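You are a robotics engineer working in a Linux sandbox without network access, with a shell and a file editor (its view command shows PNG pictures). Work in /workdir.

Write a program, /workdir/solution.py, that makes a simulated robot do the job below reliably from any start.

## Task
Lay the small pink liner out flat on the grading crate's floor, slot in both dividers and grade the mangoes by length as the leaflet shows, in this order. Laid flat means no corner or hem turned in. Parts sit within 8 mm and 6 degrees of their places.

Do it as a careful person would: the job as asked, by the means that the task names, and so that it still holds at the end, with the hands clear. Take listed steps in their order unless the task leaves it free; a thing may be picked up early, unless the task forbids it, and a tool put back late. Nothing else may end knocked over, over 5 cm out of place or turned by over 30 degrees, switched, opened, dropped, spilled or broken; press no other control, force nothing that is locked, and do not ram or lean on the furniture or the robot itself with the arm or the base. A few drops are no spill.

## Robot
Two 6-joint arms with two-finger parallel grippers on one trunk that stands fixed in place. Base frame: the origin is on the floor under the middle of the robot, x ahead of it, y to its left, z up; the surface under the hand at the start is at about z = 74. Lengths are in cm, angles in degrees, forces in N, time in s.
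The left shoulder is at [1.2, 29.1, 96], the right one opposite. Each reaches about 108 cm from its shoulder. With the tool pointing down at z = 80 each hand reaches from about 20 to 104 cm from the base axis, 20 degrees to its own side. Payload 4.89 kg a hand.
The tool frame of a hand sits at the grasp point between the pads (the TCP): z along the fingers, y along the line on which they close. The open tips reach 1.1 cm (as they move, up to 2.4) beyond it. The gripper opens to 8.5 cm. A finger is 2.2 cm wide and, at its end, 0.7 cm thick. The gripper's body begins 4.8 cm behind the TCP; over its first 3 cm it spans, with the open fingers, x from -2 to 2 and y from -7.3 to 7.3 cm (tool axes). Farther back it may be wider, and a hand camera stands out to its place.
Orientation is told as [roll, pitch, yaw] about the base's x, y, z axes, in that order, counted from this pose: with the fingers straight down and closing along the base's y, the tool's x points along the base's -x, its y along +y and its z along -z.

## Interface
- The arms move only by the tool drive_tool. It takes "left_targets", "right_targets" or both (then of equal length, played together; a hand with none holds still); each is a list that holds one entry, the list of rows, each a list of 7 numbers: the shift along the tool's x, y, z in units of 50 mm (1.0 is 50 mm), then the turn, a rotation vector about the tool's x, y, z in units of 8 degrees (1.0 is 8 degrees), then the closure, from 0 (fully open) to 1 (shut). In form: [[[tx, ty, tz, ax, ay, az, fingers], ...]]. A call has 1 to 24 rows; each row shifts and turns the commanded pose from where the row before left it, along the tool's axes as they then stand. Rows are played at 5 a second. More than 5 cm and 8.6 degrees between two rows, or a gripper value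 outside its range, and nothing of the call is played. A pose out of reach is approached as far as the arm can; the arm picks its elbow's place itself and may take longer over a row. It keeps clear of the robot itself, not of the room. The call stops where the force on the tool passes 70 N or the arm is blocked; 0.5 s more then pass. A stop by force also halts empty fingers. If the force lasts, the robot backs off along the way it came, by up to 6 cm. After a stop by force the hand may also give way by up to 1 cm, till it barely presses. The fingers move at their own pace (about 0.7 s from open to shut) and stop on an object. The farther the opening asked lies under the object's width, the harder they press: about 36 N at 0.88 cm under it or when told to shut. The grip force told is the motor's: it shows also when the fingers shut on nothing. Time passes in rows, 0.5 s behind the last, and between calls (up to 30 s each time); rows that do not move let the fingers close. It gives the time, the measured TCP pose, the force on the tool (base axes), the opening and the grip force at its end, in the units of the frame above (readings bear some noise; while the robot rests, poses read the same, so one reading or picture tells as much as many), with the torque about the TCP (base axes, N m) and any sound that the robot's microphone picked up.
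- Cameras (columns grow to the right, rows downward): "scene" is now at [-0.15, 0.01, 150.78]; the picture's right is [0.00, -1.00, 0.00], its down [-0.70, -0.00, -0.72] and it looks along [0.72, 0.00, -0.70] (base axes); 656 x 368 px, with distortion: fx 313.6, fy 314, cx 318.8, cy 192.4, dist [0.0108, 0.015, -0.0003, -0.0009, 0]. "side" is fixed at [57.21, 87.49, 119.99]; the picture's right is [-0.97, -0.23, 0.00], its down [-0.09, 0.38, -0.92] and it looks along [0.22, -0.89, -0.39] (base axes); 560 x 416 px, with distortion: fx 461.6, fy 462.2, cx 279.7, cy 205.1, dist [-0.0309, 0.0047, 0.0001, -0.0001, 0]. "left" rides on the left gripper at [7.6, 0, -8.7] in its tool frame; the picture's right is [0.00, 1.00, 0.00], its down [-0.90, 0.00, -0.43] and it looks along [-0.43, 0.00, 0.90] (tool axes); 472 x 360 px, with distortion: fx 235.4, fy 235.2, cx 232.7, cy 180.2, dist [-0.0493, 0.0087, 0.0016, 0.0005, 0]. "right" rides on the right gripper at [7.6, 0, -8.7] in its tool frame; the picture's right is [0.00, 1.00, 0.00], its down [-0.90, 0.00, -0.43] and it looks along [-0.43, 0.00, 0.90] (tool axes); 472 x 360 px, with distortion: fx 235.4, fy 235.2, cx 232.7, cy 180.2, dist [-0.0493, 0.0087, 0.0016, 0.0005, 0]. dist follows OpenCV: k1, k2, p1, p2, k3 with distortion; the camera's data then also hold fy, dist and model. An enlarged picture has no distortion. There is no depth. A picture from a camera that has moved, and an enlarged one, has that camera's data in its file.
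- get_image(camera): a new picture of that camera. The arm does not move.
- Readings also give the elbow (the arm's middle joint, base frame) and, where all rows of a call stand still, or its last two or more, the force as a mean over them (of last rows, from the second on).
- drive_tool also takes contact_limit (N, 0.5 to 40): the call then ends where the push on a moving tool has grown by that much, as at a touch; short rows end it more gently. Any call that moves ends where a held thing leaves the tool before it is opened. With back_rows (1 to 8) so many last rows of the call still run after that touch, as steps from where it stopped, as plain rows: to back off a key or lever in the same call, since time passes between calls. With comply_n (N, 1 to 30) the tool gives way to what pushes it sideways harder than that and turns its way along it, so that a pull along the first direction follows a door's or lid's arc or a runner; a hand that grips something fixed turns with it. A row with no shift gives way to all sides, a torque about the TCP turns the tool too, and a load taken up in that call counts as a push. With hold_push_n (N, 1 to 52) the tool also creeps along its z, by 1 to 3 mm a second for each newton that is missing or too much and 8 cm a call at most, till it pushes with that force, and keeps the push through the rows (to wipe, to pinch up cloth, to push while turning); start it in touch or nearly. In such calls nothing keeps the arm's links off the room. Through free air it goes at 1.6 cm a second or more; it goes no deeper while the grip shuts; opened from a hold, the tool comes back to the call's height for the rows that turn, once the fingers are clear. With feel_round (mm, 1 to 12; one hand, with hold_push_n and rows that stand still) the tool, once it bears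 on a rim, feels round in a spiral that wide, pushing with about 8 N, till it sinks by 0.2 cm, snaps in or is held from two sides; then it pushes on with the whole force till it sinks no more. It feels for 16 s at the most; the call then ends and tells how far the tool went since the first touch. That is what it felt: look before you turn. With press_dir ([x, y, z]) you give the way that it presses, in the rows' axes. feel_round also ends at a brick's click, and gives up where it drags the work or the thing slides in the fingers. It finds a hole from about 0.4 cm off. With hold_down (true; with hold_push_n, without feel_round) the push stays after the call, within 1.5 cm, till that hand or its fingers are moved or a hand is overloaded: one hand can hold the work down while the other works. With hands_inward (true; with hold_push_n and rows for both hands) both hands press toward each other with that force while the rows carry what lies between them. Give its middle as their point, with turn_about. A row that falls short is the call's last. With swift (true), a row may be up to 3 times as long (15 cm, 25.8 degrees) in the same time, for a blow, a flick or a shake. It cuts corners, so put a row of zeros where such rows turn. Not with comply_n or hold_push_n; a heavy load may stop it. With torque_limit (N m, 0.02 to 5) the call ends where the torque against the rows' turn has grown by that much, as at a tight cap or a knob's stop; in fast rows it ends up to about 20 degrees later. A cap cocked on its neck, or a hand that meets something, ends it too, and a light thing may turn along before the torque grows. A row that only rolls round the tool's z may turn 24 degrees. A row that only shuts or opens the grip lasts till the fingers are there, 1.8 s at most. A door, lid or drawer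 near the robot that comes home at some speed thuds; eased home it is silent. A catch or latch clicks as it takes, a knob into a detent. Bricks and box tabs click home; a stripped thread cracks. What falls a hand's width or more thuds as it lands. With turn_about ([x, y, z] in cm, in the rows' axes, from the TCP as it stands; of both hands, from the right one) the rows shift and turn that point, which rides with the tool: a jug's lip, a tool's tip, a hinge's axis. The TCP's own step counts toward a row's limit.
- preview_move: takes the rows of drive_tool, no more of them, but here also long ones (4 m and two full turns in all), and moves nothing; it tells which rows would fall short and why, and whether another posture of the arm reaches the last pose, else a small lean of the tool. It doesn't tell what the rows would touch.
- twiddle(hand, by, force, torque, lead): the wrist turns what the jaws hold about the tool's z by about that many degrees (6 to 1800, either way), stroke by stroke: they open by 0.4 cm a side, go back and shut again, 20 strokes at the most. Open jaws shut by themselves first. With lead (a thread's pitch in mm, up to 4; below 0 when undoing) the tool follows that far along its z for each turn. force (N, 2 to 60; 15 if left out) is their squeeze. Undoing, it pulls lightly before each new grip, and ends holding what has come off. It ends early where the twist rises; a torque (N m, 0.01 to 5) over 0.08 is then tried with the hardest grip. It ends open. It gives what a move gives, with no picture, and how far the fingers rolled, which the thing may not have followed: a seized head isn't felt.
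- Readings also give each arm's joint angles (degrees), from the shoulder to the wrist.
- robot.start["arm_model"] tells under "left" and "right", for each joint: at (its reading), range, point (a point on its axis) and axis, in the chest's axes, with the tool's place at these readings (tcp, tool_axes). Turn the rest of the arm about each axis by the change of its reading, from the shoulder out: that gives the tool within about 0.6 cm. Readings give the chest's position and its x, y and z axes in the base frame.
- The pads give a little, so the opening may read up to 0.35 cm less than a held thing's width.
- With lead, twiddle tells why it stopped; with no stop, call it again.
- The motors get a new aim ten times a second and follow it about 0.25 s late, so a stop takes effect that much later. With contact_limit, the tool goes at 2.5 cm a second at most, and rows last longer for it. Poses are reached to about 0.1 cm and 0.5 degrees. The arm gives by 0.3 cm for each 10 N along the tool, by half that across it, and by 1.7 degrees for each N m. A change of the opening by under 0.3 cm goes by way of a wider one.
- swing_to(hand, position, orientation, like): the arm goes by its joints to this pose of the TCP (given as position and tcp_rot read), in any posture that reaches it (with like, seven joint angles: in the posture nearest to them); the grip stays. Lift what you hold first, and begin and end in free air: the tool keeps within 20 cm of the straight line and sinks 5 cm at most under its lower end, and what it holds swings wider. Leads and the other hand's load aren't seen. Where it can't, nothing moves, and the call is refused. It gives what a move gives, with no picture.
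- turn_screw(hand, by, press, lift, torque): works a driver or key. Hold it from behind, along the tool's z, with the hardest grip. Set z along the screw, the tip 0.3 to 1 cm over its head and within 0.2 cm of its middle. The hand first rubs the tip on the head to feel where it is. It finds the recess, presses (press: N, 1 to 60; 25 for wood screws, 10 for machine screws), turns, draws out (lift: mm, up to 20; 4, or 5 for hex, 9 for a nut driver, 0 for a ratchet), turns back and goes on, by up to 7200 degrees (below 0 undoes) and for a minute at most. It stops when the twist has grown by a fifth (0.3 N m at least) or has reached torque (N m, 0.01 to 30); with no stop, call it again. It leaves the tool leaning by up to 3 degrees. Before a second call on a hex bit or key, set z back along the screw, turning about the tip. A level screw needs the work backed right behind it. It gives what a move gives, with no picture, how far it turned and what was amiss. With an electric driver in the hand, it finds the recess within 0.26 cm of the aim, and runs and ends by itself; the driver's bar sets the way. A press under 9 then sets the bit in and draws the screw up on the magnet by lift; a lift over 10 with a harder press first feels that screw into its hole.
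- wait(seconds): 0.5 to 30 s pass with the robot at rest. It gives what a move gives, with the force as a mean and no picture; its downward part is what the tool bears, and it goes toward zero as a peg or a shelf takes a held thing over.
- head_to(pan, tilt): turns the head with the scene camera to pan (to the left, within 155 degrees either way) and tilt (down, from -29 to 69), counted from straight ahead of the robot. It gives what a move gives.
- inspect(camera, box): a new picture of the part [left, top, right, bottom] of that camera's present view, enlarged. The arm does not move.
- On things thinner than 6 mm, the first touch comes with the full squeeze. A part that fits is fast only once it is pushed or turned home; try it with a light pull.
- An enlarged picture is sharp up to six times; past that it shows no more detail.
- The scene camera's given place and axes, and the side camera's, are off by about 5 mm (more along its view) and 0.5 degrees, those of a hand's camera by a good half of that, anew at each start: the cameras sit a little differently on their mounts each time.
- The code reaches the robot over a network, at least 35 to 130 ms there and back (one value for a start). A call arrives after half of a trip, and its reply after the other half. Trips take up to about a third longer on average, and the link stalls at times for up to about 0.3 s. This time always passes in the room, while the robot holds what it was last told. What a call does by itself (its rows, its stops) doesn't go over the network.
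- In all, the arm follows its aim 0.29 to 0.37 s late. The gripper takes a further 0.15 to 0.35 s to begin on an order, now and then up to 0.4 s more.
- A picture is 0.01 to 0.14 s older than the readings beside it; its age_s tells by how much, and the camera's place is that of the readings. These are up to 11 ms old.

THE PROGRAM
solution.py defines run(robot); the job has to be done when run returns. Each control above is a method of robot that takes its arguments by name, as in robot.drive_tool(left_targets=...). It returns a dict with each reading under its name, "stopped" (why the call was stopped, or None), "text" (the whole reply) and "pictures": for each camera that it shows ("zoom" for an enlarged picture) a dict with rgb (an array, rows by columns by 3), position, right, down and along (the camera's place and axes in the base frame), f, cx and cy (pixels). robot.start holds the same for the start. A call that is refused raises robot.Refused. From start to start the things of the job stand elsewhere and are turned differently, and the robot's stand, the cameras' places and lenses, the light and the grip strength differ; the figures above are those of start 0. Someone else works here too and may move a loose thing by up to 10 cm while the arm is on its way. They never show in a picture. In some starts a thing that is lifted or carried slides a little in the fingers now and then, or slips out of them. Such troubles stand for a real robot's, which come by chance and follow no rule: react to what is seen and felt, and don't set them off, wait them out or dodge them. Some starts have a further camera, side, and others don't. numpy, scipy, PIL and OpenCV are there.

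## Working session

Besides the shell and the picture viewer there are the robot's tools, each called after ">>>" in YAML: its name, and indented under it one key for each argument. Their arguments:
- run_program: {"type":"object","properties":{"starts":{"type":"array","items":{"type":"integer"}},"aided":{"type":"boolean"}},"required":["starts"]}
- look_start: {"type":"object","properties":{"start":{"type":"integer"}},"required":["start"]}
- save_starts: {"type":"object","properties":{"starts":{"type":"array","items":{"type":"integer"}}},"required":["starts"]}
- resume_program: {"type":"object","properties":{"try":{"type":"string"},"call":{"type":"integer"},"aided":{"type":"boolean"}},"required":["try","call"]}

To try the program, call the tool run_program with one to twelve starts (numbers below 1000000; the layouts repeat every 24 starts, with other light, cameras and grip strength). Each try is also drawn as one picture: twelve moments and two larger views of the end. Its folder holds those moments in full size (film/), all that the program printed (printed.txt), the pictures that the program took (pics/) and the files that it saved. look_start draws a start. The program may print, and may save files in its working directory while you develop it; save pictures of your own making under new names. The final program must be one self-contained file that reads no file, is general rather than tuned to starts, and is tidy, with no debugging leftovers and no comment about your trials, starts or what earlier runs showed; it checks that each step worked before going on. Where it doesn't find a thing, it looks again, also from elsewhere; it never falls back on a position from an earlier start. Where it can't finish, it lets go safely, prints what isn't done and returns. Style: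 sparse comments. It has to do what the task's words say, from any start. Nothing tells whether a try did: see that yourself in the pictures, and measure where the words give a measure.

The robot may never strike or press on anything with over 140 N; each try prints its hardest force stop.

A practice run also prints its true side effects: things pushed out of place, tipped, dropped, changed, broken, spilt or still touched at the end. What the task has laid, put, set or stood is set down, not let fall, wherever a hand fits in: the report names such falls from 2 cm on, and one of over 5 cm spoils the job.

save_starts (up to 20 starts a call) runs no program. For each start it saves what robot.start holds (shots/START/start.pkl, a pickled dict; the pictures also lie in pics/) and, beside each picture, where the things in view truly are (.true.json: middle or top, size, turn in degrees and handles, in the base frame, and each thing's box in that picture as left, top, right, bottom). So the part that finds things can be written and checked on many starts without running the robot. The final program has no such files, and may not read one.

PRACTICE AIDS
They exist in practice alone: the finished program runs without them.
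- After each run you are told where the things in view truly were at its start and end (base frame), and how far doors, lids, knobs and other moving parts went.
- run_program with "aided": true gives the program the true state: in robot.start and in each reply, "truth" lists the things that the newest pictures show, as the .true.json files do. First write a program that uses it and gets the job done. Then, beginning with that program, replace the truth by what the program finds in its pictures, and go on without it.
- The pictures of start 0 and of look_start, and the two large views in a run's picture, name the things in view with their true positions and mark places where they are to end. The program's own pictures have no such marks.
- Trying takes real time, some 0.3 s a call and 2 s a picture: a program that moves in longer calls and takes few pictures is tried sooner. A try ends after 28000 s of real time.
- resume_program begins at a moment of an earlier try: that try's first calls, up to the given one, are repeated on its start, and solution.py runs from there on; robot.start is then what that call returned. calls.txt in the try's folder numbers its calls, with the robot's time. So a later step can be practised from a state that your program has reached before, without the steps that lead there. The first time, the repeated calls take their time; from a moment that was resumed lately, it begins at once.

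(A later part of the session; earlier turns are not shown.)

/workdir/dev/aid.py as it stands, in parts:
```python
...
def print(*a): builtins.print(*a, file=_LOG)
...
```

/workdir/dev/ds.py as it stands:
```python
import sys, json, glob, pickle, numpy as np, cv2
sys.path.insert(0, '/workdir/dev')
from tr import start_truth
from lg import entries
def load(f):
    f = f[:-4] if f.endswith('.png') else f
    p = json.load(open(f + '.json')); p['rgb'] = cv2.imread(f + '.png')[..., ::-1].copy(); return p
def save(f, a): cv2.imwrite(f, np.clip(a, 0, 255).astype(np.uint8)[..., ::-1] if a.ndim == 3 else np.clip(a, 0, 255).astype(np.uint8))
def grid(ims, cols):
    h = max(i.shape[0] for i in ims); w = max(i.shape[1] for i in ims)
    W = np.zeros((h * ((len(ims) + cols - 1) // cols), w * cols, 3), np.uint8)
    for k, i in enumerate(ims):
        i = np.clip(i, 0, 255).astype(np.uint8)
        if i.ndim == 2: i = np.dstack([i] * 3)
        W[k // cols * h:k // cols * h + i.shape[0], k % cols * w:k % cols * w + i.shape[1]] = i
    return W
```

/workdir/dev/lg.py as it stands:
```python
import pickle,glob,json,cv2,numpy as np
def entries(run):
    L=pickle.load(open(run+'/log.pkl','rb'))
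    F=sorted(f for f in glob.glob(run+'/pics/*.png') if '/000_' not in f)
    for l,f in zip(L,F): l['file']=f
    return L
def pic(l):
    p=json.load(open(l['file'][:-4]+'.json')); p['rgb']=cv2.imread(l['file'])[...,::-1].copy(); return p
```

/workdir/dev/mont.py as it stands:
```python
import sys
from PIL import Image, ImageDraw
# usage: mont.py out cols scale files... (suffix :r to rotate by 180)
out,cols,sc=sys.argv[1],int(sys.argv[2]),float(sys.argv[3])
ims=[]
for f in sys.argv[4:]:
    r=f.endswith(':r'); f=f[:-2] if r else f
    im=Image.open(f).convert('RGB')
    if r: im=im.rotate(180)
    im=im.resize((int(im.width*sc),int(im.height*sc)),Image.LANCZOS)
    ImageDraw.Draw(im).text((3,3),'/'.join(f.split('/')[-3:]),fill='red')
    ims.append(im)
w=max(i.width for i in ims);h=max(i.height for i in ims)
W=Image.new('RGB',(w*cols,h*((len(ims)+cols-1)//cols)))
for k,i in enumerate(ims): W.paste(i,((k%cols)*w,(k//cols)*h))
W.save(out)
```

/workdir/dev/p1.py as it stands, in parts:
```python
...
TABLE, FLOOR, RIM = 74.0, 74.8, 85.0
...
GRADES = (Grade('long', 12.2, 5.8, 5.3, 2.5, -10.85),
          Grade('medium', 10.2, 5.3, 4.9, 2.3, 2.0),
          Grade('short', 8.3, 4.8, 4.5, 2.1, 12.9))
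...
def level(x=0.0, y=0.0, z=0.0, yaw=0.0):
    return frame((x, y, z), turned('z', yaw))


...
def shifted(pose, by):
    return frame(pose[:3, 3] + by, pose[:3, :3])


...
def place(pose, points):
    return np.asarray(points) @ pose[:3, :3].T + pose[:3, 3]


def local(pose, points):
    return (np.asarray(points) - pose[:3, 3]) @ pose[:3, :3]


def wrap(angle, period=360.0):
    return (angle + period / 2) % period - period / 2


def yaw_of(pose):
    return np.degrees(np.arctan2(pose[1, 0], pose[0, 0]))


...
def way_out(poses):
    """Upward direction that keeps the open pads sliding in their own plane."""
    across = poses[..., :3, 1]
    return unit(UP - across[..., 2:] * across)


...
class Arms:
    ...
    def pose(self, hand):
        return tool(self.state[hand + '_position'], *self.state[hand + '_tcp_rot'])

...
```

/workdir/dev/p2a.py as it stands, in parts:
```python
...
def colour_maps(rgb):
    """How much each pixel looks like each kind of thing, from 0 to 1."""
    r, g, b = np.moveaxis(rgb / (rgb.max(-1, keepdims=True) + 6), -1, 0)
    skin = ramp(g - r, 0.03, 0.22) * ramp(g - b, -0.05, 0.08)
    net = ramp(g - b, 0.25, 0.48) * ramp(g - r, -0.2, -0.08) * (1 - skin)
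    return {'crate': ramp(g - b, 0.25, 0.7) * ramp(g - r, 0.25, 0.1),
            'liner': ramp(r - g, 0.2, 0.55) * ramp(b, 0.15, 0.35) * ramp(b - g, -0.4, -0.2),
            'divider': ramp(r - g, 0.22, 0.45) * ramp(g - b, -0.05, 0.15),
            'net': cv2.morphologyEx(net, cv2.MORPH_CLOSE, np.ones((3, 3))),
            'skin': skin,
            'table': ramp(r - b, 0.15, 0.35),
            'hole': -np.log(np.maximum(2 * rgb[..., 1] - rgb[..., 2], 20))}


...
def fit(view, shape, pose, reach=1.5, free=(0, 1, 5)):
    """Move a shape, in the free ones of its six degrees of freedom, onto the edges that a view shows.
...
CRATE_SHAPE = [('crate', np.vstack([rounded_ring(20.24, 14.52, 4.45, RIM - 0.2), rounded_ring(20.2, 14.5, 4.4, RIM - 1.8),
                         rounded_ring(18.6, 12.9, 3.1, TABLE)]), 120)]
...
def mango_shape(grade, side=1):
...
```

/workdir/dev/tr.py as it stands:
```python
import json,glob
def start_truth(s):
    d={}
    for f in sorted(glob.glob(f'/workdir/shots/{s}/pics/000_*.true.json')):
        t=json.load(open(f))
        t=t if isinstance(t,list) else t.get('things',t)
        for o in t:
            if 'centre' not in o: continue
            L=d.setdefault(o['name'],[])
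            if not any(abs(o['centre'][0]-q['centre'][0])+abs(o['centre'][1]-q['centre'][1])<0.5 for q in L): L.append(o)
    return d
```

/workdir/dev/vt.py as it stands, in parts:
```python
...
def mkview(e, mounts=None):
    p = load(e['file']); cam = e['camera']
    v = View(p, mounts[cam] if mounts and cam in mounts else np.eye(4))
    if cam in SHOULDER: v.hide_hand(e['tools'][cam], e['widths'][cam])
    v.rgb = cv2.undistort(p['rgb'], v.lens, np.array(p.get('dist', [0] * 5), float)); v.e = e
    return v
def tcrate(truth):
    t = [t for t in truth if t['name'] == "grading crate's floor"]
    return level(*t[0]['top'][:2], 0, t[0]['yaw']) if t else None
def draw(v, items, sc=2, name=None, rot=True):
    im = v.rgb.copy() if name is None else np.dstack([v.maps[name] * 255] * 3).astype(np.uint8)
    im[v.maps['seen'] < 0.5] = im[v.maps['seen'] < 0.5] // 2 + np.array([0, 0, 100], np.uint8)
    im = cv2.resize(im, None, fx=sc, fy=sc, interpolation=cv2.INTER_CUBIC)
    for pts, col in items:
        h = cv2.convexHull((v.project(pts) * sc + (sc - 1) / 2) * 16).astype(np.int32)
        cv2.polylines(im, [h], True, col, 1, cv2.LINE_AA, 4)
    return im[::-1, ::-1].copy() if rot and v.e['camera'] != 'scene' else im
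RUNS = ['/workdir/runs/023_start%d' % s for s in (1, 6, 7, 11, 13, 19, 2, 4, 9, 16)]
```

View /workdir/dev/m.png

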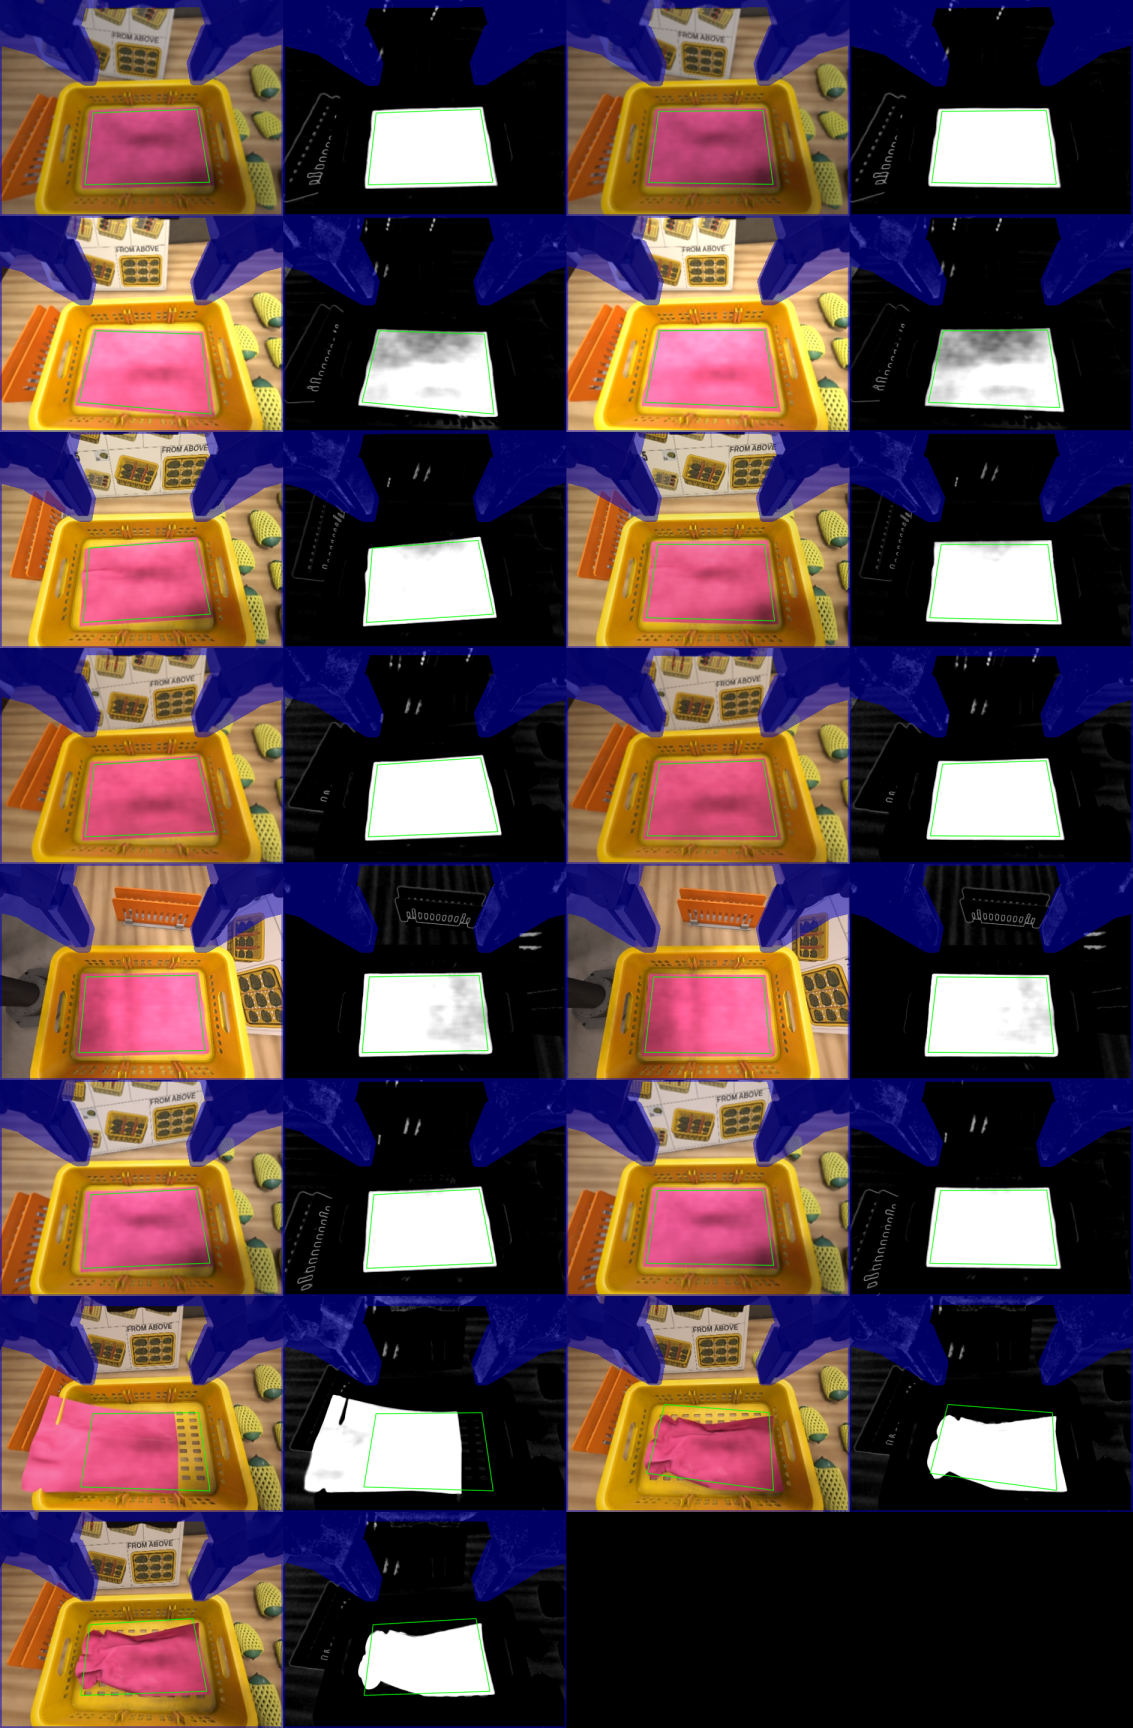

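```bash
cd /workdir; python3 - <<'E'
import sys; sys.path.insert(0,'dev')
from vt import *
np.set_printoptions(linewidth=200,suppress=True)
for r in RUNS[:6]:
    last=None
    for e in entries(r):
        if e['tag'] not in('crate','divin','bay'): continue
        t=[t for t in e['truth'] if 'liner' in t['name']]; C=tcrate(e['truth'])
        if not t or C is None or 'own_corners' not in t[0]: continue
        K=local(C,np.array(t[0]['own_corners'])); K[:,2]-=FLOOR
        if last is None or np.abs(K-last).max()>0.35: print(r[-2:],e['tag'],K.round(1).tolist(),t[0]['top_z'])
        last=K
    print(r[-2:],'end',last.round(1).tolist())
print(t)
E
```

```text
t1 crate [[-15.8, -10.6, 0.0], [17.2, -9.9, 0.0], [16.7, 11.0, 0.0], [-16.3, 10.1, 0.8]] 75.8
t1 crate [[-16.5, -10.1, 0.0], [16.5, -10.5, 0.0], [16.7, 10.4, 0.0], [-16.3, 10.6, 0.8]] 75.9
t1 divin [[-16.4, -9.7, 0.0], [16.6, -10.1, 0.0], [16.8, 10.9, 0.0], [-16.2, 11.0, 0.7]] 76.0
t1 divin [[-16.4, -9.6, 1.0], [16.6, -10.1, 0.0], [16.8, 10.9, 0.0], [-16.2, 11.1, 0.1]] 76.4
t1 bay [[-16.7, -9.2, 0.0], [16.3, -10.3, 0.0], [16.9, 10.7, 0.0], [-16.1, 11.6, 0.0]] 75.3
t1 end [[-16.6, -9.3, 0.0], [16.3, -10.1, 0.0], [16.9, 10.8, 0.0], [-16.1, 11.6, 0.0]]
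t6 crate [[-16.9, -10.1, 0.0], [16.1, -11.9, 0.0], [17.2, 9.0, 0.0], [-15.8, 10.7, 0.0]] 75.4
t6 crate [[-16.6, -10.3, 0.0], [16.4, -10.7, 0.0], [16.6, 10.2, 0.0], [-16.4, 10.5, 0.0]] 75.3
t6 divin [[-16.6, -11.3, 0.0], [16.4, -11.6, 0.0], [16.6, 9.4, 0.0], [-16.4, 9.6, 0.0]] 75.2
t6 end [[-16.6, -11.4, 0.0], [16.4, -11.6, 0.0], [16.5, 9.4, 0.0], [-16.5, 9.5, 0.0]]
t7 crate [[-15.3, -11.0, 0.0], [17.6, -9.1, 0.0], [16.2, 11.8, 0.8], [-16.7, 9.0, 0.2]] 76.4
t7 crate [[-16.6, -10.0, 0.0], [16.4, -10.4, 0.0], [16.6, 10.4, 1.6], [-16.4, 10.2, 2.3]] 77.1
t7 divin [[-16.5, -10.0, 0.0], [16.5, -10.6, 0.0], [16.7, 10.4, 0.0], [-16.2, 10.4, 2.1]] 77.0
t7 divin [[-16.5, -10.2, 0.0], [16.5, -10.6, 0.0], [16.7, 10.4, 0.0], [-16.3, 10.6, 0.3]] 75.7
t7 end [[-16.6, -10.0, 0.0], [16.4, -10.6, 0.0], [16.7, 10.4, 0.0], [-16.4, 10.6, 0.0]]
11 crate [[-15.3, -11.1, 0.0], [17.6, -9.6, 0.0], [16.6, 11.3, 0.0], [-16.3, 9.6, 1.0]] 76.6
11 crate [[-16.4, -10.7, 0.0], [16.6, -10.4, 0.0], [16.3, 10.6, 0.0], [-16.6, 10.0, 1.2]] 76.5
11 bay [[-16.4, -10.8, 0.2], [16.6, -10.5, 0.0], [16.3, 10.5, 0.0], [-16.7, 9.9, 0.1]] 76.6
11 end [[-16.4, -10.8, 0.2], [16.6, -10.5, 0.0], [16.3, 10.5, 0.0], [-16.7, 9.9, 0.1]]
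13 crate [[-16.4, -10.8, 0.0], [16.4, -10.0, 0.0], [16.0, 10.8, 0.0], [-16.8, 9.9, 1.6]] 76.5
13 crate [[-16.6, -10.6, 0.0], [16.3, -10.7, 0.0], [16.6, 10.1, 0.0], [-16.3, 10.1, 1.6]] 76.5
13 divin [[-16.5, -10.5, 0.0], [16.3, -10.7, 0.0], [16.6, 10.2, 0.0], [-16.3, 10.2, 2.1]] 77.0
13 divin [[-16.5, -10.5, 0.0], [16.3, -10.6, 0.0], [16.6, 10.2, 0.0], [-16.4, 10.2, 1.5]] 76.7
13 divin [[-16.5, -10.5, 0.0], [16.4, -10.7, 0.0], [16.6, 10.2, 0.0], [-16.2, 10.1, 2.1]] 76.9
13 bay [[-16.7, -10.5, 0.0], [16.1, -10.9, 0.0], [16.6, 9.9, 0.0], [-16.4, 10.4, 0.0]] 75.5
13 end [[-16.7, -10.5, 0.0], [16.1, -10.9, 0.0], [16.6, 10.0, 0.0], [-16.4, 10.4, 0.0]]
19 crate [[-15.3, -11.1, 0.0], [17.6, -9.6, 0.0], [16.6, 11.3, 0.0], [-16.3, 9.5, 1.7]] 76.7
19 crate [[-16.3, -10.4, 0.0], [16.7, -10.4, 0.0], [16.7, 10.5, 0.0], [-16.3, 10.3, 1.6]] 76.8
19 divin [[-16.3, -10.5, 0.1], [16.7, -10.5, 0.0], [16.6, 10.5, 0.0], [-16.2, 10.1, 2.5]] 77.3
19 bay [[-16.5, -10.3, 0.2], [16.5, -10.6, 0.0], [16.6, 10.4, 0.0], [-16.4, 10.5, 0.3]] 76.2
19 end [[-16.5, -10.2, 0.3], [16.5, -10.6, 0.0], [16.6, 10.4, 0.0], [-16.4, 10.6, 0.3]]
[{'name': 'small pink liner', 'centre': [79.1, -13.2, 74.9], 'corners': [[68.8, 3.4, 75.1], [68.4, -29.6, 74.8], [89.4, -29.7, 74.8], [89.6, 3.3, 75.1]], 'top_z': 76.3, 'own_corners': [[68.8, 3.4, 75.1], [68.4, -29.6, 74.8], [89.4, -29.7, 74.8], [89.6, 3.3, 75.1]], 'lies_open': 1.0}]
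```

```bash
cd /workdir; sed -i "s/'liner': ramp(r - g, 0.2, 0.55)/'liner': ramp(r - g, 0.18, 0.45)/" dev/p2a.py; cat > dev/t_held.py <<'E'
import sys; sys.path.insert(0,'dev')
from vt import *
np.set_printoptions(linewidth=200,suppress=True)
M=pickle.load(open('dev/mounts.pkl','rb'))
ims=[]; R=[]
for r in RUNS[:6]:
    m=M.get(os.path.basename(r))
    for e in entries(r):
        if e['tag'] not in sys.argv[1:]: continue
        v=mkview(e,m); H=e['tools'][e['camera']]
        ts=[t for t in e['truth'] if 'mango' in t['name'] and 'centre' in t]
        aim=H[:3,3]-(9*way_out(H) if e['tag']=='near' else 0)
        t=min(ts,key=lambda t:np.linalg.norm(t['centre']-aim)); g=[g for g in GRADES if t['name'].startswith(g.name)][0]
        T=level(*t['centre'],t['yaw']); S=mango_shape(g)
        free=(0,1,5) if e['tag']=='near' else (0,2,4)
        f=fit(v,S,T@level(.5,0,-.3*(e['tag']=='held')),1.5,free)
        C=tcrate(e['truth']); c=fit(v,CRATE_SHAPE,C,1.0) if C is not None else None
        row=[*local(T,f.pose[:3,3]),*Rotation.from_matrix(T[:3,:3].T@f.pose[:3,:3]).as_rotvec(degrees=True)[1:],f.support,f.in_sight,t['tilt']]
        if c: row+=[*local(C,c.pose[:3,3])[:2],wrap(yaw_of(c.pose)-yaw_of(C)),c.support,c.in_sight]
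        print(r[-2:],g.name[:3],np.round(row,2))
        ims.append(draw(v,[(place(f.pose,p),(255,0,0)) for _,p,_ in S],1))
save('dev/m.png',cv2.resize(grid(ims[::2][:20],5),None,fx=0.55,fy=0.55,interpolation=cv2.INTER_AREA))
E
python3 dev/t_held.py held
```

```text
t1 lon [ 0.22 -0.   -0.4  -1.43  0.    0.31  0.82  6.   -0.05 -0.09  0.39  0.64  0.27]
t1 lon [-0.19  0.   -0.27 -5.36 -0.    0.45  0.85  5.   -0.22 -0.15 -0.78  0.14  0.18]
t1 lon [ 0.8   0.   -0.97 -8.13  0.    0.38  0.85  6.   -0.    0.06  0.18  0.92  0.37]
t1 med [-0.05  0.   -0.11  0.36  0.    0.34  0.8   6.   -0.07 -0.03  0.11  0.5   0.21]
t1 med [-0.19  0.   -0.08 -4.81  0.    0.11  0.84 15.    0.   -0.15 -0.02  0.02  0.01]
t1 med [-0.04  0.   -0.01 -3.56  0.    0.37  0.8   6.   -0.12  0.06  0.    0.19  0.09]
t1 med [ 0.1  -0.   -0.17 -2.26  0.    0.44  0.81  6.    0.09 -0.14  0.33  0.63  0.22]
t1 med [-0.11 -0.   -0.25 -6.85  0.    0.49  0.81  6.   -0.1  -0.05  0.39  0.53  0.31]
t1 med [-0.33  0.   -0.38 -5.41  0.    0.49  0.84  7.    0.   -0.07  0.19  0.29  0.12]
t1 sho [-0.23  0.   -0.24  0.56  0.    0.48  0.81 16.   -0.18 -0.09  0.25  0.69  0.25]
t1 sho [-0.18  0.   -0.15 -0.05 -0.    0.54  0.8  16.   -0.15 -0.08  0.22  0.72  0.25]
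t1 sho [ 0.13 -0.   -0.18  0.96 -0.    0.43  0.77 16.    0.    0.    0.    0.    0.  ]
t1 sho [ 0.21  0.   -0.48  1.25 -0.    0.41  0.77 16.   -0.04 -0.06  0.14  0.73  0.28]
t6 lon [ 0.42  0.   -0.36 -1.78 -0.    0.24  0.82  5.    0.06  0.09  0.09  0.64  0.32]
t6 lon [-0.25  0.   -0.23 -5.03  0.    0.41  0.85  5.    0.46 -0.06 -0.47  0.1   0.18]
t6 lon [  1.03  -0.    -1.15 -13.29   0.     0.32   0.88   5.     0.07   0.15   0.15   0.94   0.32]
t6 lon [ 0.6  -0.   -0.59  0.34  0.    0.41  0.85 15.    0.    0.    0.    0.    0.  ]
t6 med [ 0.27  0.   -0.32 -0.74  0.    0.33  0.82  6.   -0.03  0.09 -0.07  0.51  0.22]
t6 med [ 1.04 -0.   -0.19 -1.57  0.    0.1   0.88  6.    0.    0.    0.    0.    0.  ]
t6 med [-0.84  0.   -0.62 -2.15 -0.    0.15  0.84 16.    0.    0.    0.    0.    0.  ]
t6 med [-0.15  0.   -0.2  -6.54  0.    0.43  0.84  6.   -0.04 -0.2   0.1   0.5   0.23]
t6 med [-0.18  0.   -0.   -7.42  0.    0.39  0.85  7.   -0.41 -0.01 -0.09  0.5   0.19]
t6 med [ 0.28  0.   -0.19 -4.79  0.    0.39  0.8   6.    0.    0.    0.    0.    0.  ]
t6 med [ 0.59 -0.   -0.72 -6.2   0.    0.38  0.81  6.   -0.02  0.03  0.6   0.36  0.16]
t6 sho [-0.33  0.   -0.4   0.5   0.    0.49  0.81 17.   -0.17 -0.07  0.5   0.81  0.28]
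t6 sho [-0.1   0.   -0.15 -1.63  0.    0.43  0.8  17.   -0.18  0.01  0.06  0.73  0.26]
t7 lon [-0.24  0.   -0.46 -4.72  0.    0.32  0.86  5.   -0.28  0.23  3.44  0.13  0.15]
t7 lon [ 0.02  0.   -0.09  2.13 -0.    0.24  0.85  5.    0.04  0.12  0.13  0.67  0.31]
t7 lon [-0.28  0.   -0.31 -2.4   0.    0.33  0.86 12.    0.    0.    0.    0.    0.  ]
t7 lon [ 0.19  0.   -0.19 -2.27 -0.    0.48  0.84  9.    0.    0.    0.    0.    0.  ]
t7 lon [ 1.29 -0.   -1.49 -8.79  0.    0.32  0.85 18.    0.05 -0.04 -0.    0.92  0.36]
11 lon [ 0.45 -0.   -0.39 -2.34  0.    0.34  0.85  5.    0.17  0.04  0.32  0.62  0.29]
11 lon [-0.3   0.   -0.29 -5.52  0.    0.41  0.85  5.   -0.24 -0.02  0.62  0.1   0.17]
13 lon [ 0.62 -0.   -0.65 -5.32  0.    0.33  0.85  8.    0.05  0.06  0.2   0.62  0.27]
13 lon [  3.91  -0.    -2.15 -24.11   0.     0.37   1.   127.    -0.2    0.01  -0.41   0.77   0.27]
13 lon [  0.37  -0.    -0.19  -2.32  -0.     0.28   0.88 165.    -0.16  -0.14   0.16   0.41   0.18]
13 lon [  0.33   0.     0.36   5.86   0.     0.23   0.81 163.     0.11   0.23   0.38   0.62   0.3 ]
13 lon [  1.21  -0.    -1.41 -17.35   0.     0.3    0.84   5.     0.05   0.08   0.02   0.89   0.31]
13 med [ 0.19 -0.   -0.27 -3.3  -0.    0.26  0.8   5.    0.13  0.06 -0.42  0.56  0.21]
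13 med [ 0.34  0.   -0.35 -6.07 -0.    0.33  0.8   6.    0.03 -0.06 -0.09  0.32  0.17]
13 med [-0.21 -0.    0.06  0.42  0.    0.17  0.82  5.    0.    0.    0.    0.    0.  ]
13 med [-0.52 -0.   -0.51 -4.58  0.    0.49  0.81  6.   -0.47 -0.02  0.07  0.47  0.17]
13 med [ 1.94  0.   -0.77 13.43  0.    0.23  0.8   5.    0.    0.    0.    0.    0.  ]
19 lon [-0.22  0.   -0.31 -5.13  0.    0.35  0.85  5.   -0.2   0.06  0.09  0.1   0.18]
19 lon [ 0.31 -0.   -0.32 -1.33  0.    0.28  0.82  5.    0.08  0.07  0.29  0.66  0.32]
19 lon [ 1.   -0.   -0.84 -8.36  0.    0.35  0.85  6.    0.06  0.06  0.19  0.82  0.28]
```

View /workdir/dev/m.png

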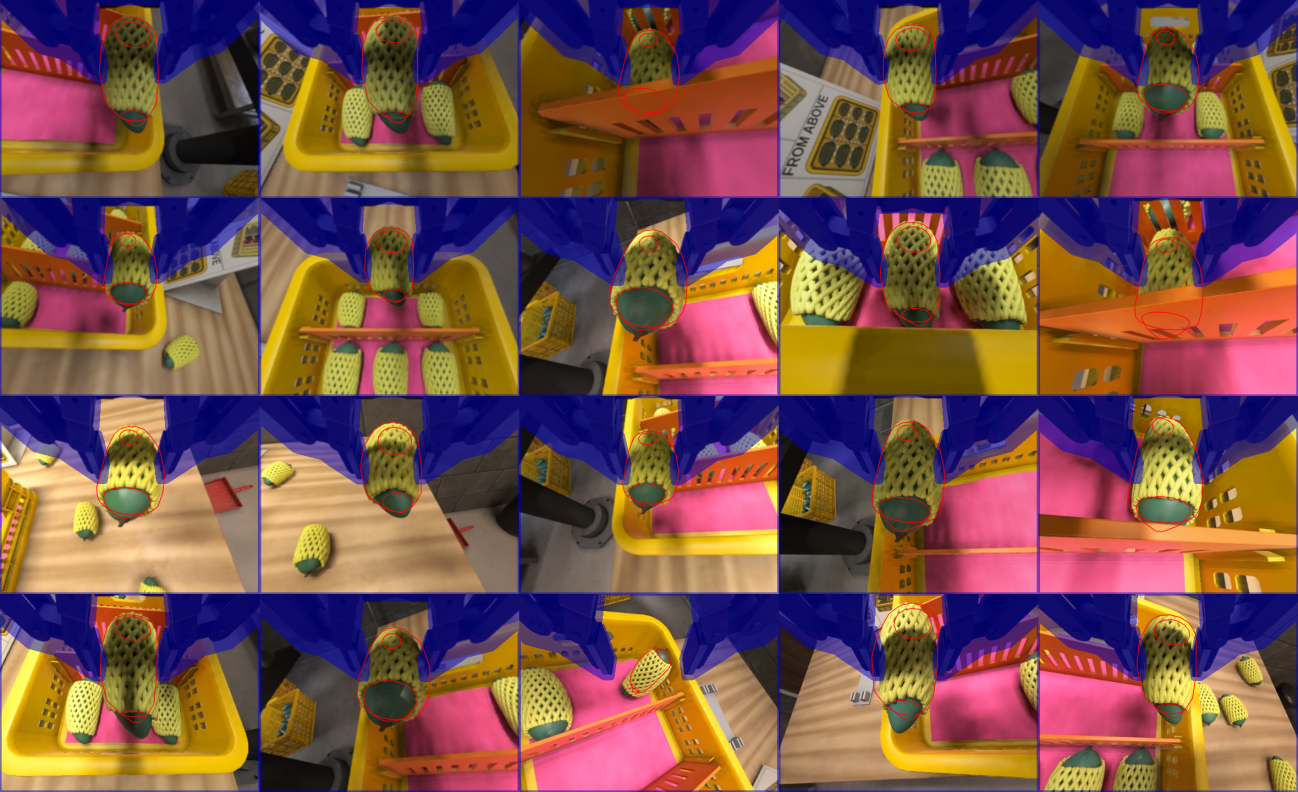

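```bash
cd /workdir; python3 - <<'E'
import sys; sys.path.insert(0,'dev')
from vt import *
np.set_printoptions(linewidth=200,suppress=True)
for r in sorted(glob.glob('runs/0*')):
    if not os.path.exists(r+'/log.pkl'): continue
    try: E=entries(r)
    except Exception as x: continue
    out=[]
    for a,b in zip(E,E[1:]):
        if not isinstance(a,dict) or a.get('tag')!='near' or b['tag']!='held': continue
        H=a['tools'][a['camera']]; H=shifted(H,-9*way_out(H)); G=b['tools'][b['camera']]
        f=lambda e,H: min([t for t in e['truth'] if 'mango' in t['name'] and 'centre' in t],key=lambda t:np.linalg.norm(t['centre']-H[:3,3]))
        ta,tb=f(a,H),f(b,G)
        d=local(G,tb['centre'])-local(H,ta['centre'])
        out.append('%s(%.1f,%.1f,%d)'%(ta['name'][0],d[0],d[2],tb['tilt']-ta['tilt']))
    if out: print(r[5:],' '.join(out))
E
```

```text
018_start0 l(-0.1,0.1,-1) l(0.0,0.1,0) l(0.0,0.1,-1) m(0.1,0.1,-1) m(-0.2,0.0,0) m(0.2,0.1,0) m(0.0,0.2,1) m(0.1,0.0,0) s(-0.0,0.0,0) s(-0.0,0.1,0) s(0.0,0.2,0) s(-0.1,0.1,-1)
023_start1 l(-0.1,0.1,0) l(-0.0,-0.2,-1) l(0.1,0.1,0) m(0.3,-0.0,0) m(0.0,0.1,1) m(0.2,-0.2,0) m(-0.1,0.3,0) m(-0.3,0.2,0) m(-0.1,0.1,1) s(0.1,0.1,0) s(0.0,-0.1,0) s(-0.1,0.1,0) s(0.2,-0.1,0)
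023_start11 l(0.1,0.1,-1) l(0.1,0.1,-1)
023_start13 l(-0.3,0.3,2) l(-6.1,11.5,121) l(-0.1,-0.1,-5) l(-0.1,0.4,-1) l(-0.0,-0.1,-1) m(0.3,-0.1,-1) m(-0.2,-0.2,0) m(-0.1,-0.3,-1) m(0.4,-0.3,0) m(-0.1,0.1,-1)
023_start19 l(0.0,0.3,-1) l(-0.0,0.3,-1) l(0.1,0.3,0)
023_start6 l(-0.1,-0.2,-1) l(0.3,0.0,-1) l(0.1,0.2,-1) l(0.0,-0.0,1) m(0.3,-0.4,0) m(0.2,-0.0,0) m(0.1,-0.2,0) m(0.1,0.4,0) m(0.2,0.1,1) m(0.2,0.2,0) m(0.3,0.1,0) s(-0.3,0.1,1) s(-0.2,0.1,1)
023_start7 l(0.2,-0.2,-1) l(0.1,-0.1,-1) l(0.1,-0.1,0) l(0.3,0.1,3) l(0.5,0.2,1)
```

```bash
cd /workdir; python3 dev/t_held.py near | cut -c1-75
```

```text
t1 lon [-0.05  0.19  0.    0.   -2.04  0.53  1.    6.    0.    0.    0.    
t1 lon [ 0.23 -0.16  0.    0.    1.6   0.56  1.    6.    0.    0.    0.    
t1 lon [-0.05  0.09  0.    0.    1.41  0.52  1.    6.   -0.   -0.16 -0.27  
t1 med [-0.12  0.12  0.    0.   -1.62  0.59  1.    6.    0.09 -0.14 -0.12  
t1 med [-0.03  0.02  0.    0.    1.6   0.39  1.   14.    0.   -0.19  0.61  
t1 med [-0.12  0.07  0.    0.    0.81  0.51  1.    6.    0.    0.    0.    
t1 med [-0.08  0.07  0.    0.    1.93  0.53  1.    6.   -0.23 -0.98  0.88  
t1 med [ 0.08 -0.03  0.    0.   -2.54  0.54  1.    6.    0.02  0.14  0.43  
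t1 med [ 0.15 -0.11  0.    0.    0.33  0.59  1.    6.    0.    0.    0.    
t1 sho [-0.03 -0.04  0.    0.    0.5   0.65  1.   16.   -0.27 -0.14  0.04  
t1 sho [ 0.03 -0.16  0.    0.    1.22  0.59  1.   16.    0.07  0.    0.54  
t1 sho [-0.11  0.11  0.    0.    2.22  0.56  1.   16.    0.01 -0.   -1.02  
t1 sho [-0.12 -0.    0.    0.    0.55  0.57  1.   16.    0.    0.    0.    
t6 lon [ 0.08 -0.    0.    0.    2.22  0.55  1.    6.   -0.05 -1.47  3.38  
t6 lon [ 0.11 -0.01  0.    0.   -3.12  0.55  1.    6.   -0.03 -0.   -0.02  
t6 lon [-0.01  0.06  0.    0.    0.92  0.57  1.    6.    0.04 -0.16 -0.29  
t6 lon [-0.02  0.02  0.    0.    0.    0.45  1.   14.    0.12 -0.07 -0.22  
t6 med [ 0.11  0.12  0.    0.   -2.12  0.56  1.    6.    0.16  0.    0.02  
t6 med [-0.05  0.05  0.    0.    3.56  0.31  1.    6.    0.   -0.08  0.2   
t6 med [-0.04  0.24  0.    0.    1.96  0.33  1.   16.    0.   -0.22  0.82  
t6 med [ 0.04 -0.04  0.    0.   -1.59  0.56  1.    6.    0.15  0.04  0.21  
t6 med [ 0.01 -0.16  0.    0.    2.04  0.58  1.    6.    0.    0.    0.    
t6 med [0.02 0.05 0.   0.   0.29 0.55 1.   6.   0.   0.   0.   0.   0.  ]
t6 med [0.08 0.07 0.   0.   0.04 0.61 1.   6.   0.   0.   0.   0.   0.  ]
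t6 sho [-0.08  0.01  0.    0.   -0.29  0.64  1.   16.    0.   -0.04  0.3   
t6 sho [-0.09 -0.03  0.    0.    1.38  0.62  1.   16.    0.16  0.    0.23  
t7 lon [ 0.08 -0.04  0.    0.   -2.73  0.57  1.    6.    0.01 -0.13 -0.45  
t7 lon [ 0.12 -0.03  0.    0.    1.91  0.54  1.    6.   -0.33 -0.29  1.2   
t7 lon [-0.15  0.    0.    0.    2.15  0.63  1.   12.   -0.17  0.01  0.09  
t7 lon [0.15 0.04 0.   0.   2.45 0.6  1.   6.   0.07 0.14 0.11 0.79 0.33]
t7 lon [-0.18  0.05  0.    0.   -0.32  0.48  1.   17.    0.    0.    0.    
11 lon [ 0.08 -0.12  0.    0.    2.2   0.56  1.    6.   -0.01 -0.69 -0.12  
11 lon [ 0.28  0.06  0.    0.   -2.9   0.54  1.    6.    0.    0.07  0.06  
13 lon [ 0.04  0.11  0.    0.   -1.86  0.53  1.    6.    0.    0.    0.    
13 lon [ 0.11 -0.2   0.    0.    2.58  0.52  1.    6.    0.06 -0.1  -0.52  
13 lon [  0.46  -0.07   0.     0.     2.69   0.35   1.   170.     0.07   0.
13 lon [  0.55   0.     0.     0.    -4.     0.28   1.   164.     0.     0.
13 lon [ 0.04  0.06  0.    0.    0.42  0.57  1.    6.   -0.18 -0.16 -0.17  
13 med [-0.04  0.1   0.    0.   -1.77  0.54  1.    6.    0.   -0.12  0.09  
13 med [-0.    0.07  0.    0.    0.27  0.59  1.    6.   -0.05 -0.    0.06  
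13 med [ 0.06  0.09  0.    0.    0.82  0.46  1.    6.   -0.    0.08  0.13  
13 med [ 0.14 -0.05  0.    0.   -0.15  0.58  1.    6.   -0.83 -0.21  0.1   
13 med [ 0.05 -0.08  0.    0.   -1.47  0.47  1.    6.   -0.    0.06  0.23  
19 lon [ 0.18  0.    0.    0.   -3.14  0.56  1.    6.   -0.04  0.   -0.19  
19 lon [ 0.07 -0.05  0.    0.    2.08  0.57  1.    6.   -0.1  -1.61  4.72  
19 lon [ 0.04  0.02  0.    0.    0.9   0.55  1.    6.    0.09 -0.15 -0.19  
```

View /workdir/dev/m.png

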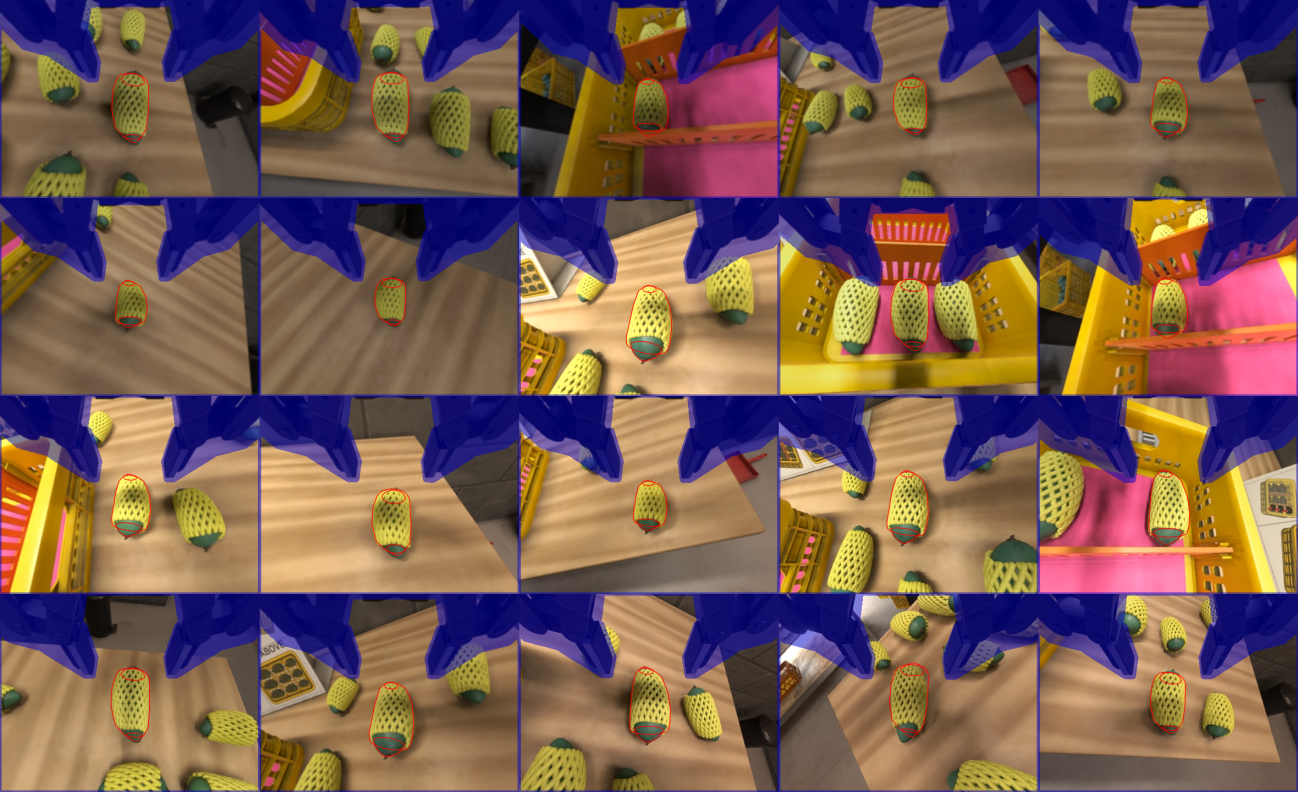

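```bash
cd /workdir; cat dev/t_div.py; cat dev/t_mango2.py; python3 - <<'E'
import sys; sys.path.insert(0,'dev')
from tr import start_truth
for s in range(24):
    T=start_truth(s)
    if s==0: print({k:v[0] for k,v in T.items() if 'leaf' in k or 'hold' in k or 'stand' in k}, list(T))
    l=[v[0] for k,v in T.items() if 'leaflet' in k]
    print(s,[(x['centre'],x['yaw'],x['tilt']) for x in l],[ (d['centre'][:2],d['yaw']) for d in T['crate divider']], sum(len(v) for k,v in T.items() if 'mango' in k))
E
```

```text
import sys; sys.path.insert(0,'dev')
from vt import *
M=pickle.load(open('dev/mounts.pkl','rb'))
ims=[]
for r in (sys.argv[1:] or RUNS[:6]):
    E=entries(r); last=[e for e in E if e['tag']=='crate'][-1]
    for e in E:
        tag=e['tag']
        if tag not in('liner','slid','crate','holder','divnear','divside','divin'): continue
        v=mkview(e,M[os.path.basename(r)]); C=tcrate(e['truth']); it=[]; txt=[]
        TD=[level(*t['centre'],t['yaw']) for t in e['truth'] if t['name']=='crate divider']
        def cmp(f):
            T=min(TD,key=lambda T:apart(T,f.pose)[0]); it.append((place(f.pose,box(*DIVIDER)),(0,0,255)))
            txt.append('%s %.1f s%.2f v%.2f'%(local(T,f.pose[:3,3]).round(2),wrap(yaw_of(f.pose)-yaw_of(T),180),f.support,f.in_sight))
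        if tag in('liner','slid','crate'):
            K=np.array([t for t in e['truth'] if 'own_corners' in t][0]['own_corners']); d=K[1]+K[2]-K[0]-K[3]; z=FLOOR if tag=='crate' else TABLE
            T=level(*K.mean(0)[:2],z+.1,np.degrees(np.arctan2(d[1],d[0])))
            f=best_fit(v,LINER_SHAPE,patches(v,('liner',),z+.1,*LINER,1) or [T],reach=2); it.append((place(f.pose,box(*LINER)),(0,0,255)))
            txt.append('L %s %.1f s%.2f v%.2f zmax%.1f'%(local(T,f.pose[:3,3]).round(2)[:2],wrap(yaw_of(f.pose)-yaw_of(T),180),f.support,f.in_sight,K[:,2].max()-z))
        if tag=='holder':
            for p in patches(v,('divider',),82.5,22,1.0,4): cmp(fit(v,DIVIDER_SHAPE,at_height(p,79.1),1.2))
        if tag=='divnear':
            T=min(TD,key=lambda T:apart(T,e['tools'][e['camera']])[0]); cmp(fit(v,DIVIDER_SHAPE,T@level(0.3,0.3,0,1),1.0))
        if tag=='divside':
            T=max(TD,key=lambda T:T[2,3]); cmp(fit(v,DIVIDER_SHAPE,T@level(0.5,0,-.5),1.2,(0,2,4)))
        if tag=='crate':
            for T in TD:
                if abs(T[2,3]-79.5)<.2: cmp(fit(v,DIVIDER_SHAPE,T@level(0,0.3,0,1),1.0,(1,5)))
        print(r[-2:],e['file'].split('/')[-1][:3],tag,' | '.join(txt))
        if r in (RUNS[0],RUNS[1]) and (tag in('holder','divside','divnear') or e is last): ims.append(draw(v,it,1,'divider'))
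save('dev/m.png',grid(ims,4))
import pickle,numpy as np
O=pickle.load(open('dev/mg.pkl','rb')); print(len(O))
for o in O: o['good']=o['ok'] and np.hypot(*o['d'][:2])<1 and abs(o['dy'])<15
for lo,hi in ((0,15),(15,25),(25,35),(35,90)):
  for inc in (False,True):
    S=[o for o in O if lo<=o['obl']<hi and o['inc']==inc and o['sight']>0.9]; G=[o for o in S if o['good']]; B=[o for o in S if not o['good']]
    if G: print(lo,hi,inc,len(G),len(B),'sup',np.percentile([o['sup'] for o in G],(0,10,50)).round(2),'margin',np.percentile([o['sup']-o['other'] for o in G],(0,10,50)).round(2),'err',np.mean([[*o['d'][:2],o['dy']] for o in G],0).round(2),np.std([[*o['d'][:2],o['dy']] for o in G],0).round(2),'max',np.abs([[*o['d'][:2],o['dy']] for o in G]).max(0).round(2),'badsup',np.sort([o['sup'] for o in B])[::-1][:5].round(2))
for o in O:
    if (not o['good'] and o['sup']>0.4 and o['sight']>0.8) or (o['good'] and o['sight']>0.9 and o['obl']<25 and (o['side']<0 or o['sup']<0.5 or abs(o['dy'])>3)): print({k:(np.round(v,2).tolist() if not isinstance(v,(str,bool,np.bool_)) else v) for k,v in o.items()})
{} ['small pink liner', 'crate divider', 'long netted mango', 'medium netted mango', 'short netted mango', 'grading crate']
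0 [] [([88.2, 25.7], -6.0), ([87.8, 22.1], -6.0)] 9
1 [] [([79.8, 15.9], -13.0), ([78.9, 12.4], -13.0)] 9
2 [] [([79.5, 24.7], -3.0), ([79.3, 21.1], -3.0)] 9
3 [] [([82.4, 19.9], -8.0), ([81.9, 16.4], -8.0)] 9
4 [] [([80.6, 25.9], -3.0), ([80.4, 22.3], -3.0)] 9
5 [] [([92.0, 25.2], -5.0), ([91.7, 21.6], -5.0)] 9
6 [] [([86.9, 21.8], -6.0), ([86.5, 18.2], -6.0)] 9
7 [] [([90.6, 16.1], 3.0), ([90.8, 12.5], 3.0)] 9
8 [] [([81.1, 16.8], -5.0), ([80.8, 13.2], -5.0)] 9
9 [] [([88.6, 26.7], 7.0), ([89.1, 23.1], 7.0)] 9
10 [] [([77.3, 25.9], -11.0), ([76.7, 22.3], -11.0)] 9
11 [] [([91.5, 20.3], -8.0), ([91.0, 16.7], -8.0)] 9
12 [] [([88.7, 21.0], -12.0), ([88.0, 17.5], -12.0)] 9
13 [] [([86.7, 12.2], -11.0), ([86.0, 8.7], -11.0)] 9
14 [] [([90.7, 24.5], -2.0), ([90.5, 20.9], -2.0)] 9
15 [] [([87.8, 25.8], -8.0), ([87.3, 22.2], -8.0)] 9
16 [] [([76.3, 18.9], 9.0), ([76.8, 15.3], 9.0)] 9
17 [] [([90.5, 24.3], 1.0), ([90.5, 20.7], 1.0)] 9
18 [] [([90.0, 25.8], 1.0), ([90.0, 22.2], 1.0)] 9
19 [] [([74.4, 17.0], -3.0), ([74.3, 13.4], -3.0)] 9
20 [] [([79.9, 25.5], 4.0), ([80.1, 21.9], 4.0)] 9
21 [] [([89.5, 25.7], 0.0), ([89.5, 22.1], 0.0)] 9
22 [] [([79.4, 20.0], -7.0), ([78.9, 16.4], -7.0)] 9
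23 [] [([81.6, 24.5], -4.0), ([81.4, 20.9], -4.0)] 9
```

```bash
cd /workdir; python3 - <<'E'
import json,glob
for s in range(24):
    t=json.load(open(f'shots/{s}/pics/000_scene.true.json')); t=t if isinstance(t,list) else t.get('things',t)
    o=[o for o in t if 'centre' not in o]
    if s==0: print(o)
    print(s,[(x['name'][:12],x.get('middle'),x.get('size'),x.get('yaw')) for x in o if 'leaf' in x['name']])
E
grep -l leaflet runs/023_start1/* 2>/dev/null; python3 - <<'E'
import sys; sys.path.insert(0,'/workdir/dev')
from lg import entries
for s in (1,13,16):
  E=entries('/workdir/runs/023_start%d'%s)
  print({t['name']:t for e in E for t in e['truth'] if 'mango' not in t['name'] and 'liner' not in t['name'] and 'divider' not in t['name']})
E
```

```text
[{'name': "grading crate's floor", 'top': [79.0, -3.0, 74.8], 'size': [34.4, 23.0], 'yaw': -90.0}]
0 []
1 []
2 []
3 []
4 []
5 []
6 []
7 []
8 []
9 []
10 []
11 []
12 []
13 []
14 []
15 []
16 []
17 []
18 []
19 []
20 []
21 []
22 []
23 []
runs/023_start1/log.pkl
runs/023_start1/solution.py
{"grading crate's floor": {'name': "grading crate's floor", 'top': [79.0, -13.0, 74.8], 'size': [34.4, 23.0], 'yaw': -90.0}, 'grading crate': {'name': 'grading crate', 'centre': [79.0, -13.0, 79.5], 'size': [40.4, 29.0, 11.0], 'yaw': -90.0, 'tilt': 0, 'foot_top_z': [74.0, 85.0]}, 'grading leaflet': {'name': 'grading leaflet', 'centre': [111.9, -0.4, 87.3], 'size': [42.0, 19.3, 26.5], 'yaw': -102.0, 'tilt': 0, 'foot_top_z': [74.0, 100.5]}}
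{"grading crate's floor": {'name': "grading crate's floor", 'top': [80.1, -17.8, 74.8], 'size': [34.4, 23.0], 'yaw': -5.0}, 'grading crate': {'name': 'grading crate', 'centre': [80.1, -17.8, 79.5], 'size': [40.4, 29.0, 11.0], 'yaw': -5.0, 'tilt': 0, 'foot_top_z': [74.0, 85.0]}, 'grading leaflet': {'name': 'grading leaflet', 'centre': [114.4, -4.4, 87.3], 'size': [42.0, 19.3, 26.5], 'yaw': -89.0, 'tilt': 0, 'foot_top_z': [74.0, 100.5]}}
{"grading crate's floor": {'name': "grading crate's floor", 'top': [80.1, -4.1, 74.8], 'size': [34.4, 23.0], 'yaw': -179.0}, 'grading crate': {'name': 'grading crate', 'centre': [80.1, -4.1, 79.5], 'size': [40.4, 29.0, 11.0], 'yaw': -179.0, 'tilt': 0, 'foot_top_z': [74.0, 85.0]}, 'grading leaflet': {'name': 'grading leaflet', 'centre': [114.3, 1.8, 87.3], 'size': [42.0, 19.3, 26.5], 'yaw': -85.0, 'tilt': 0, 'foot_top_z': [74.0, 100.5]}}
```

```bash
cd /workdir; ls shots/1/pics; python3 dev/mont.py dev/m.png 3 0.8 $(ls shots/{0,1,6,7,13,16}/pics/000_side.png 2>/dev/null)
```

```text
000_left.json
000_left.png
000_left.true.json
000_right.json
000_right.png
000_right.true.json
000_scene.json
000_scene.png
000_scene.true.json
000_side.json
000_side.png
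000_side.true.json
```

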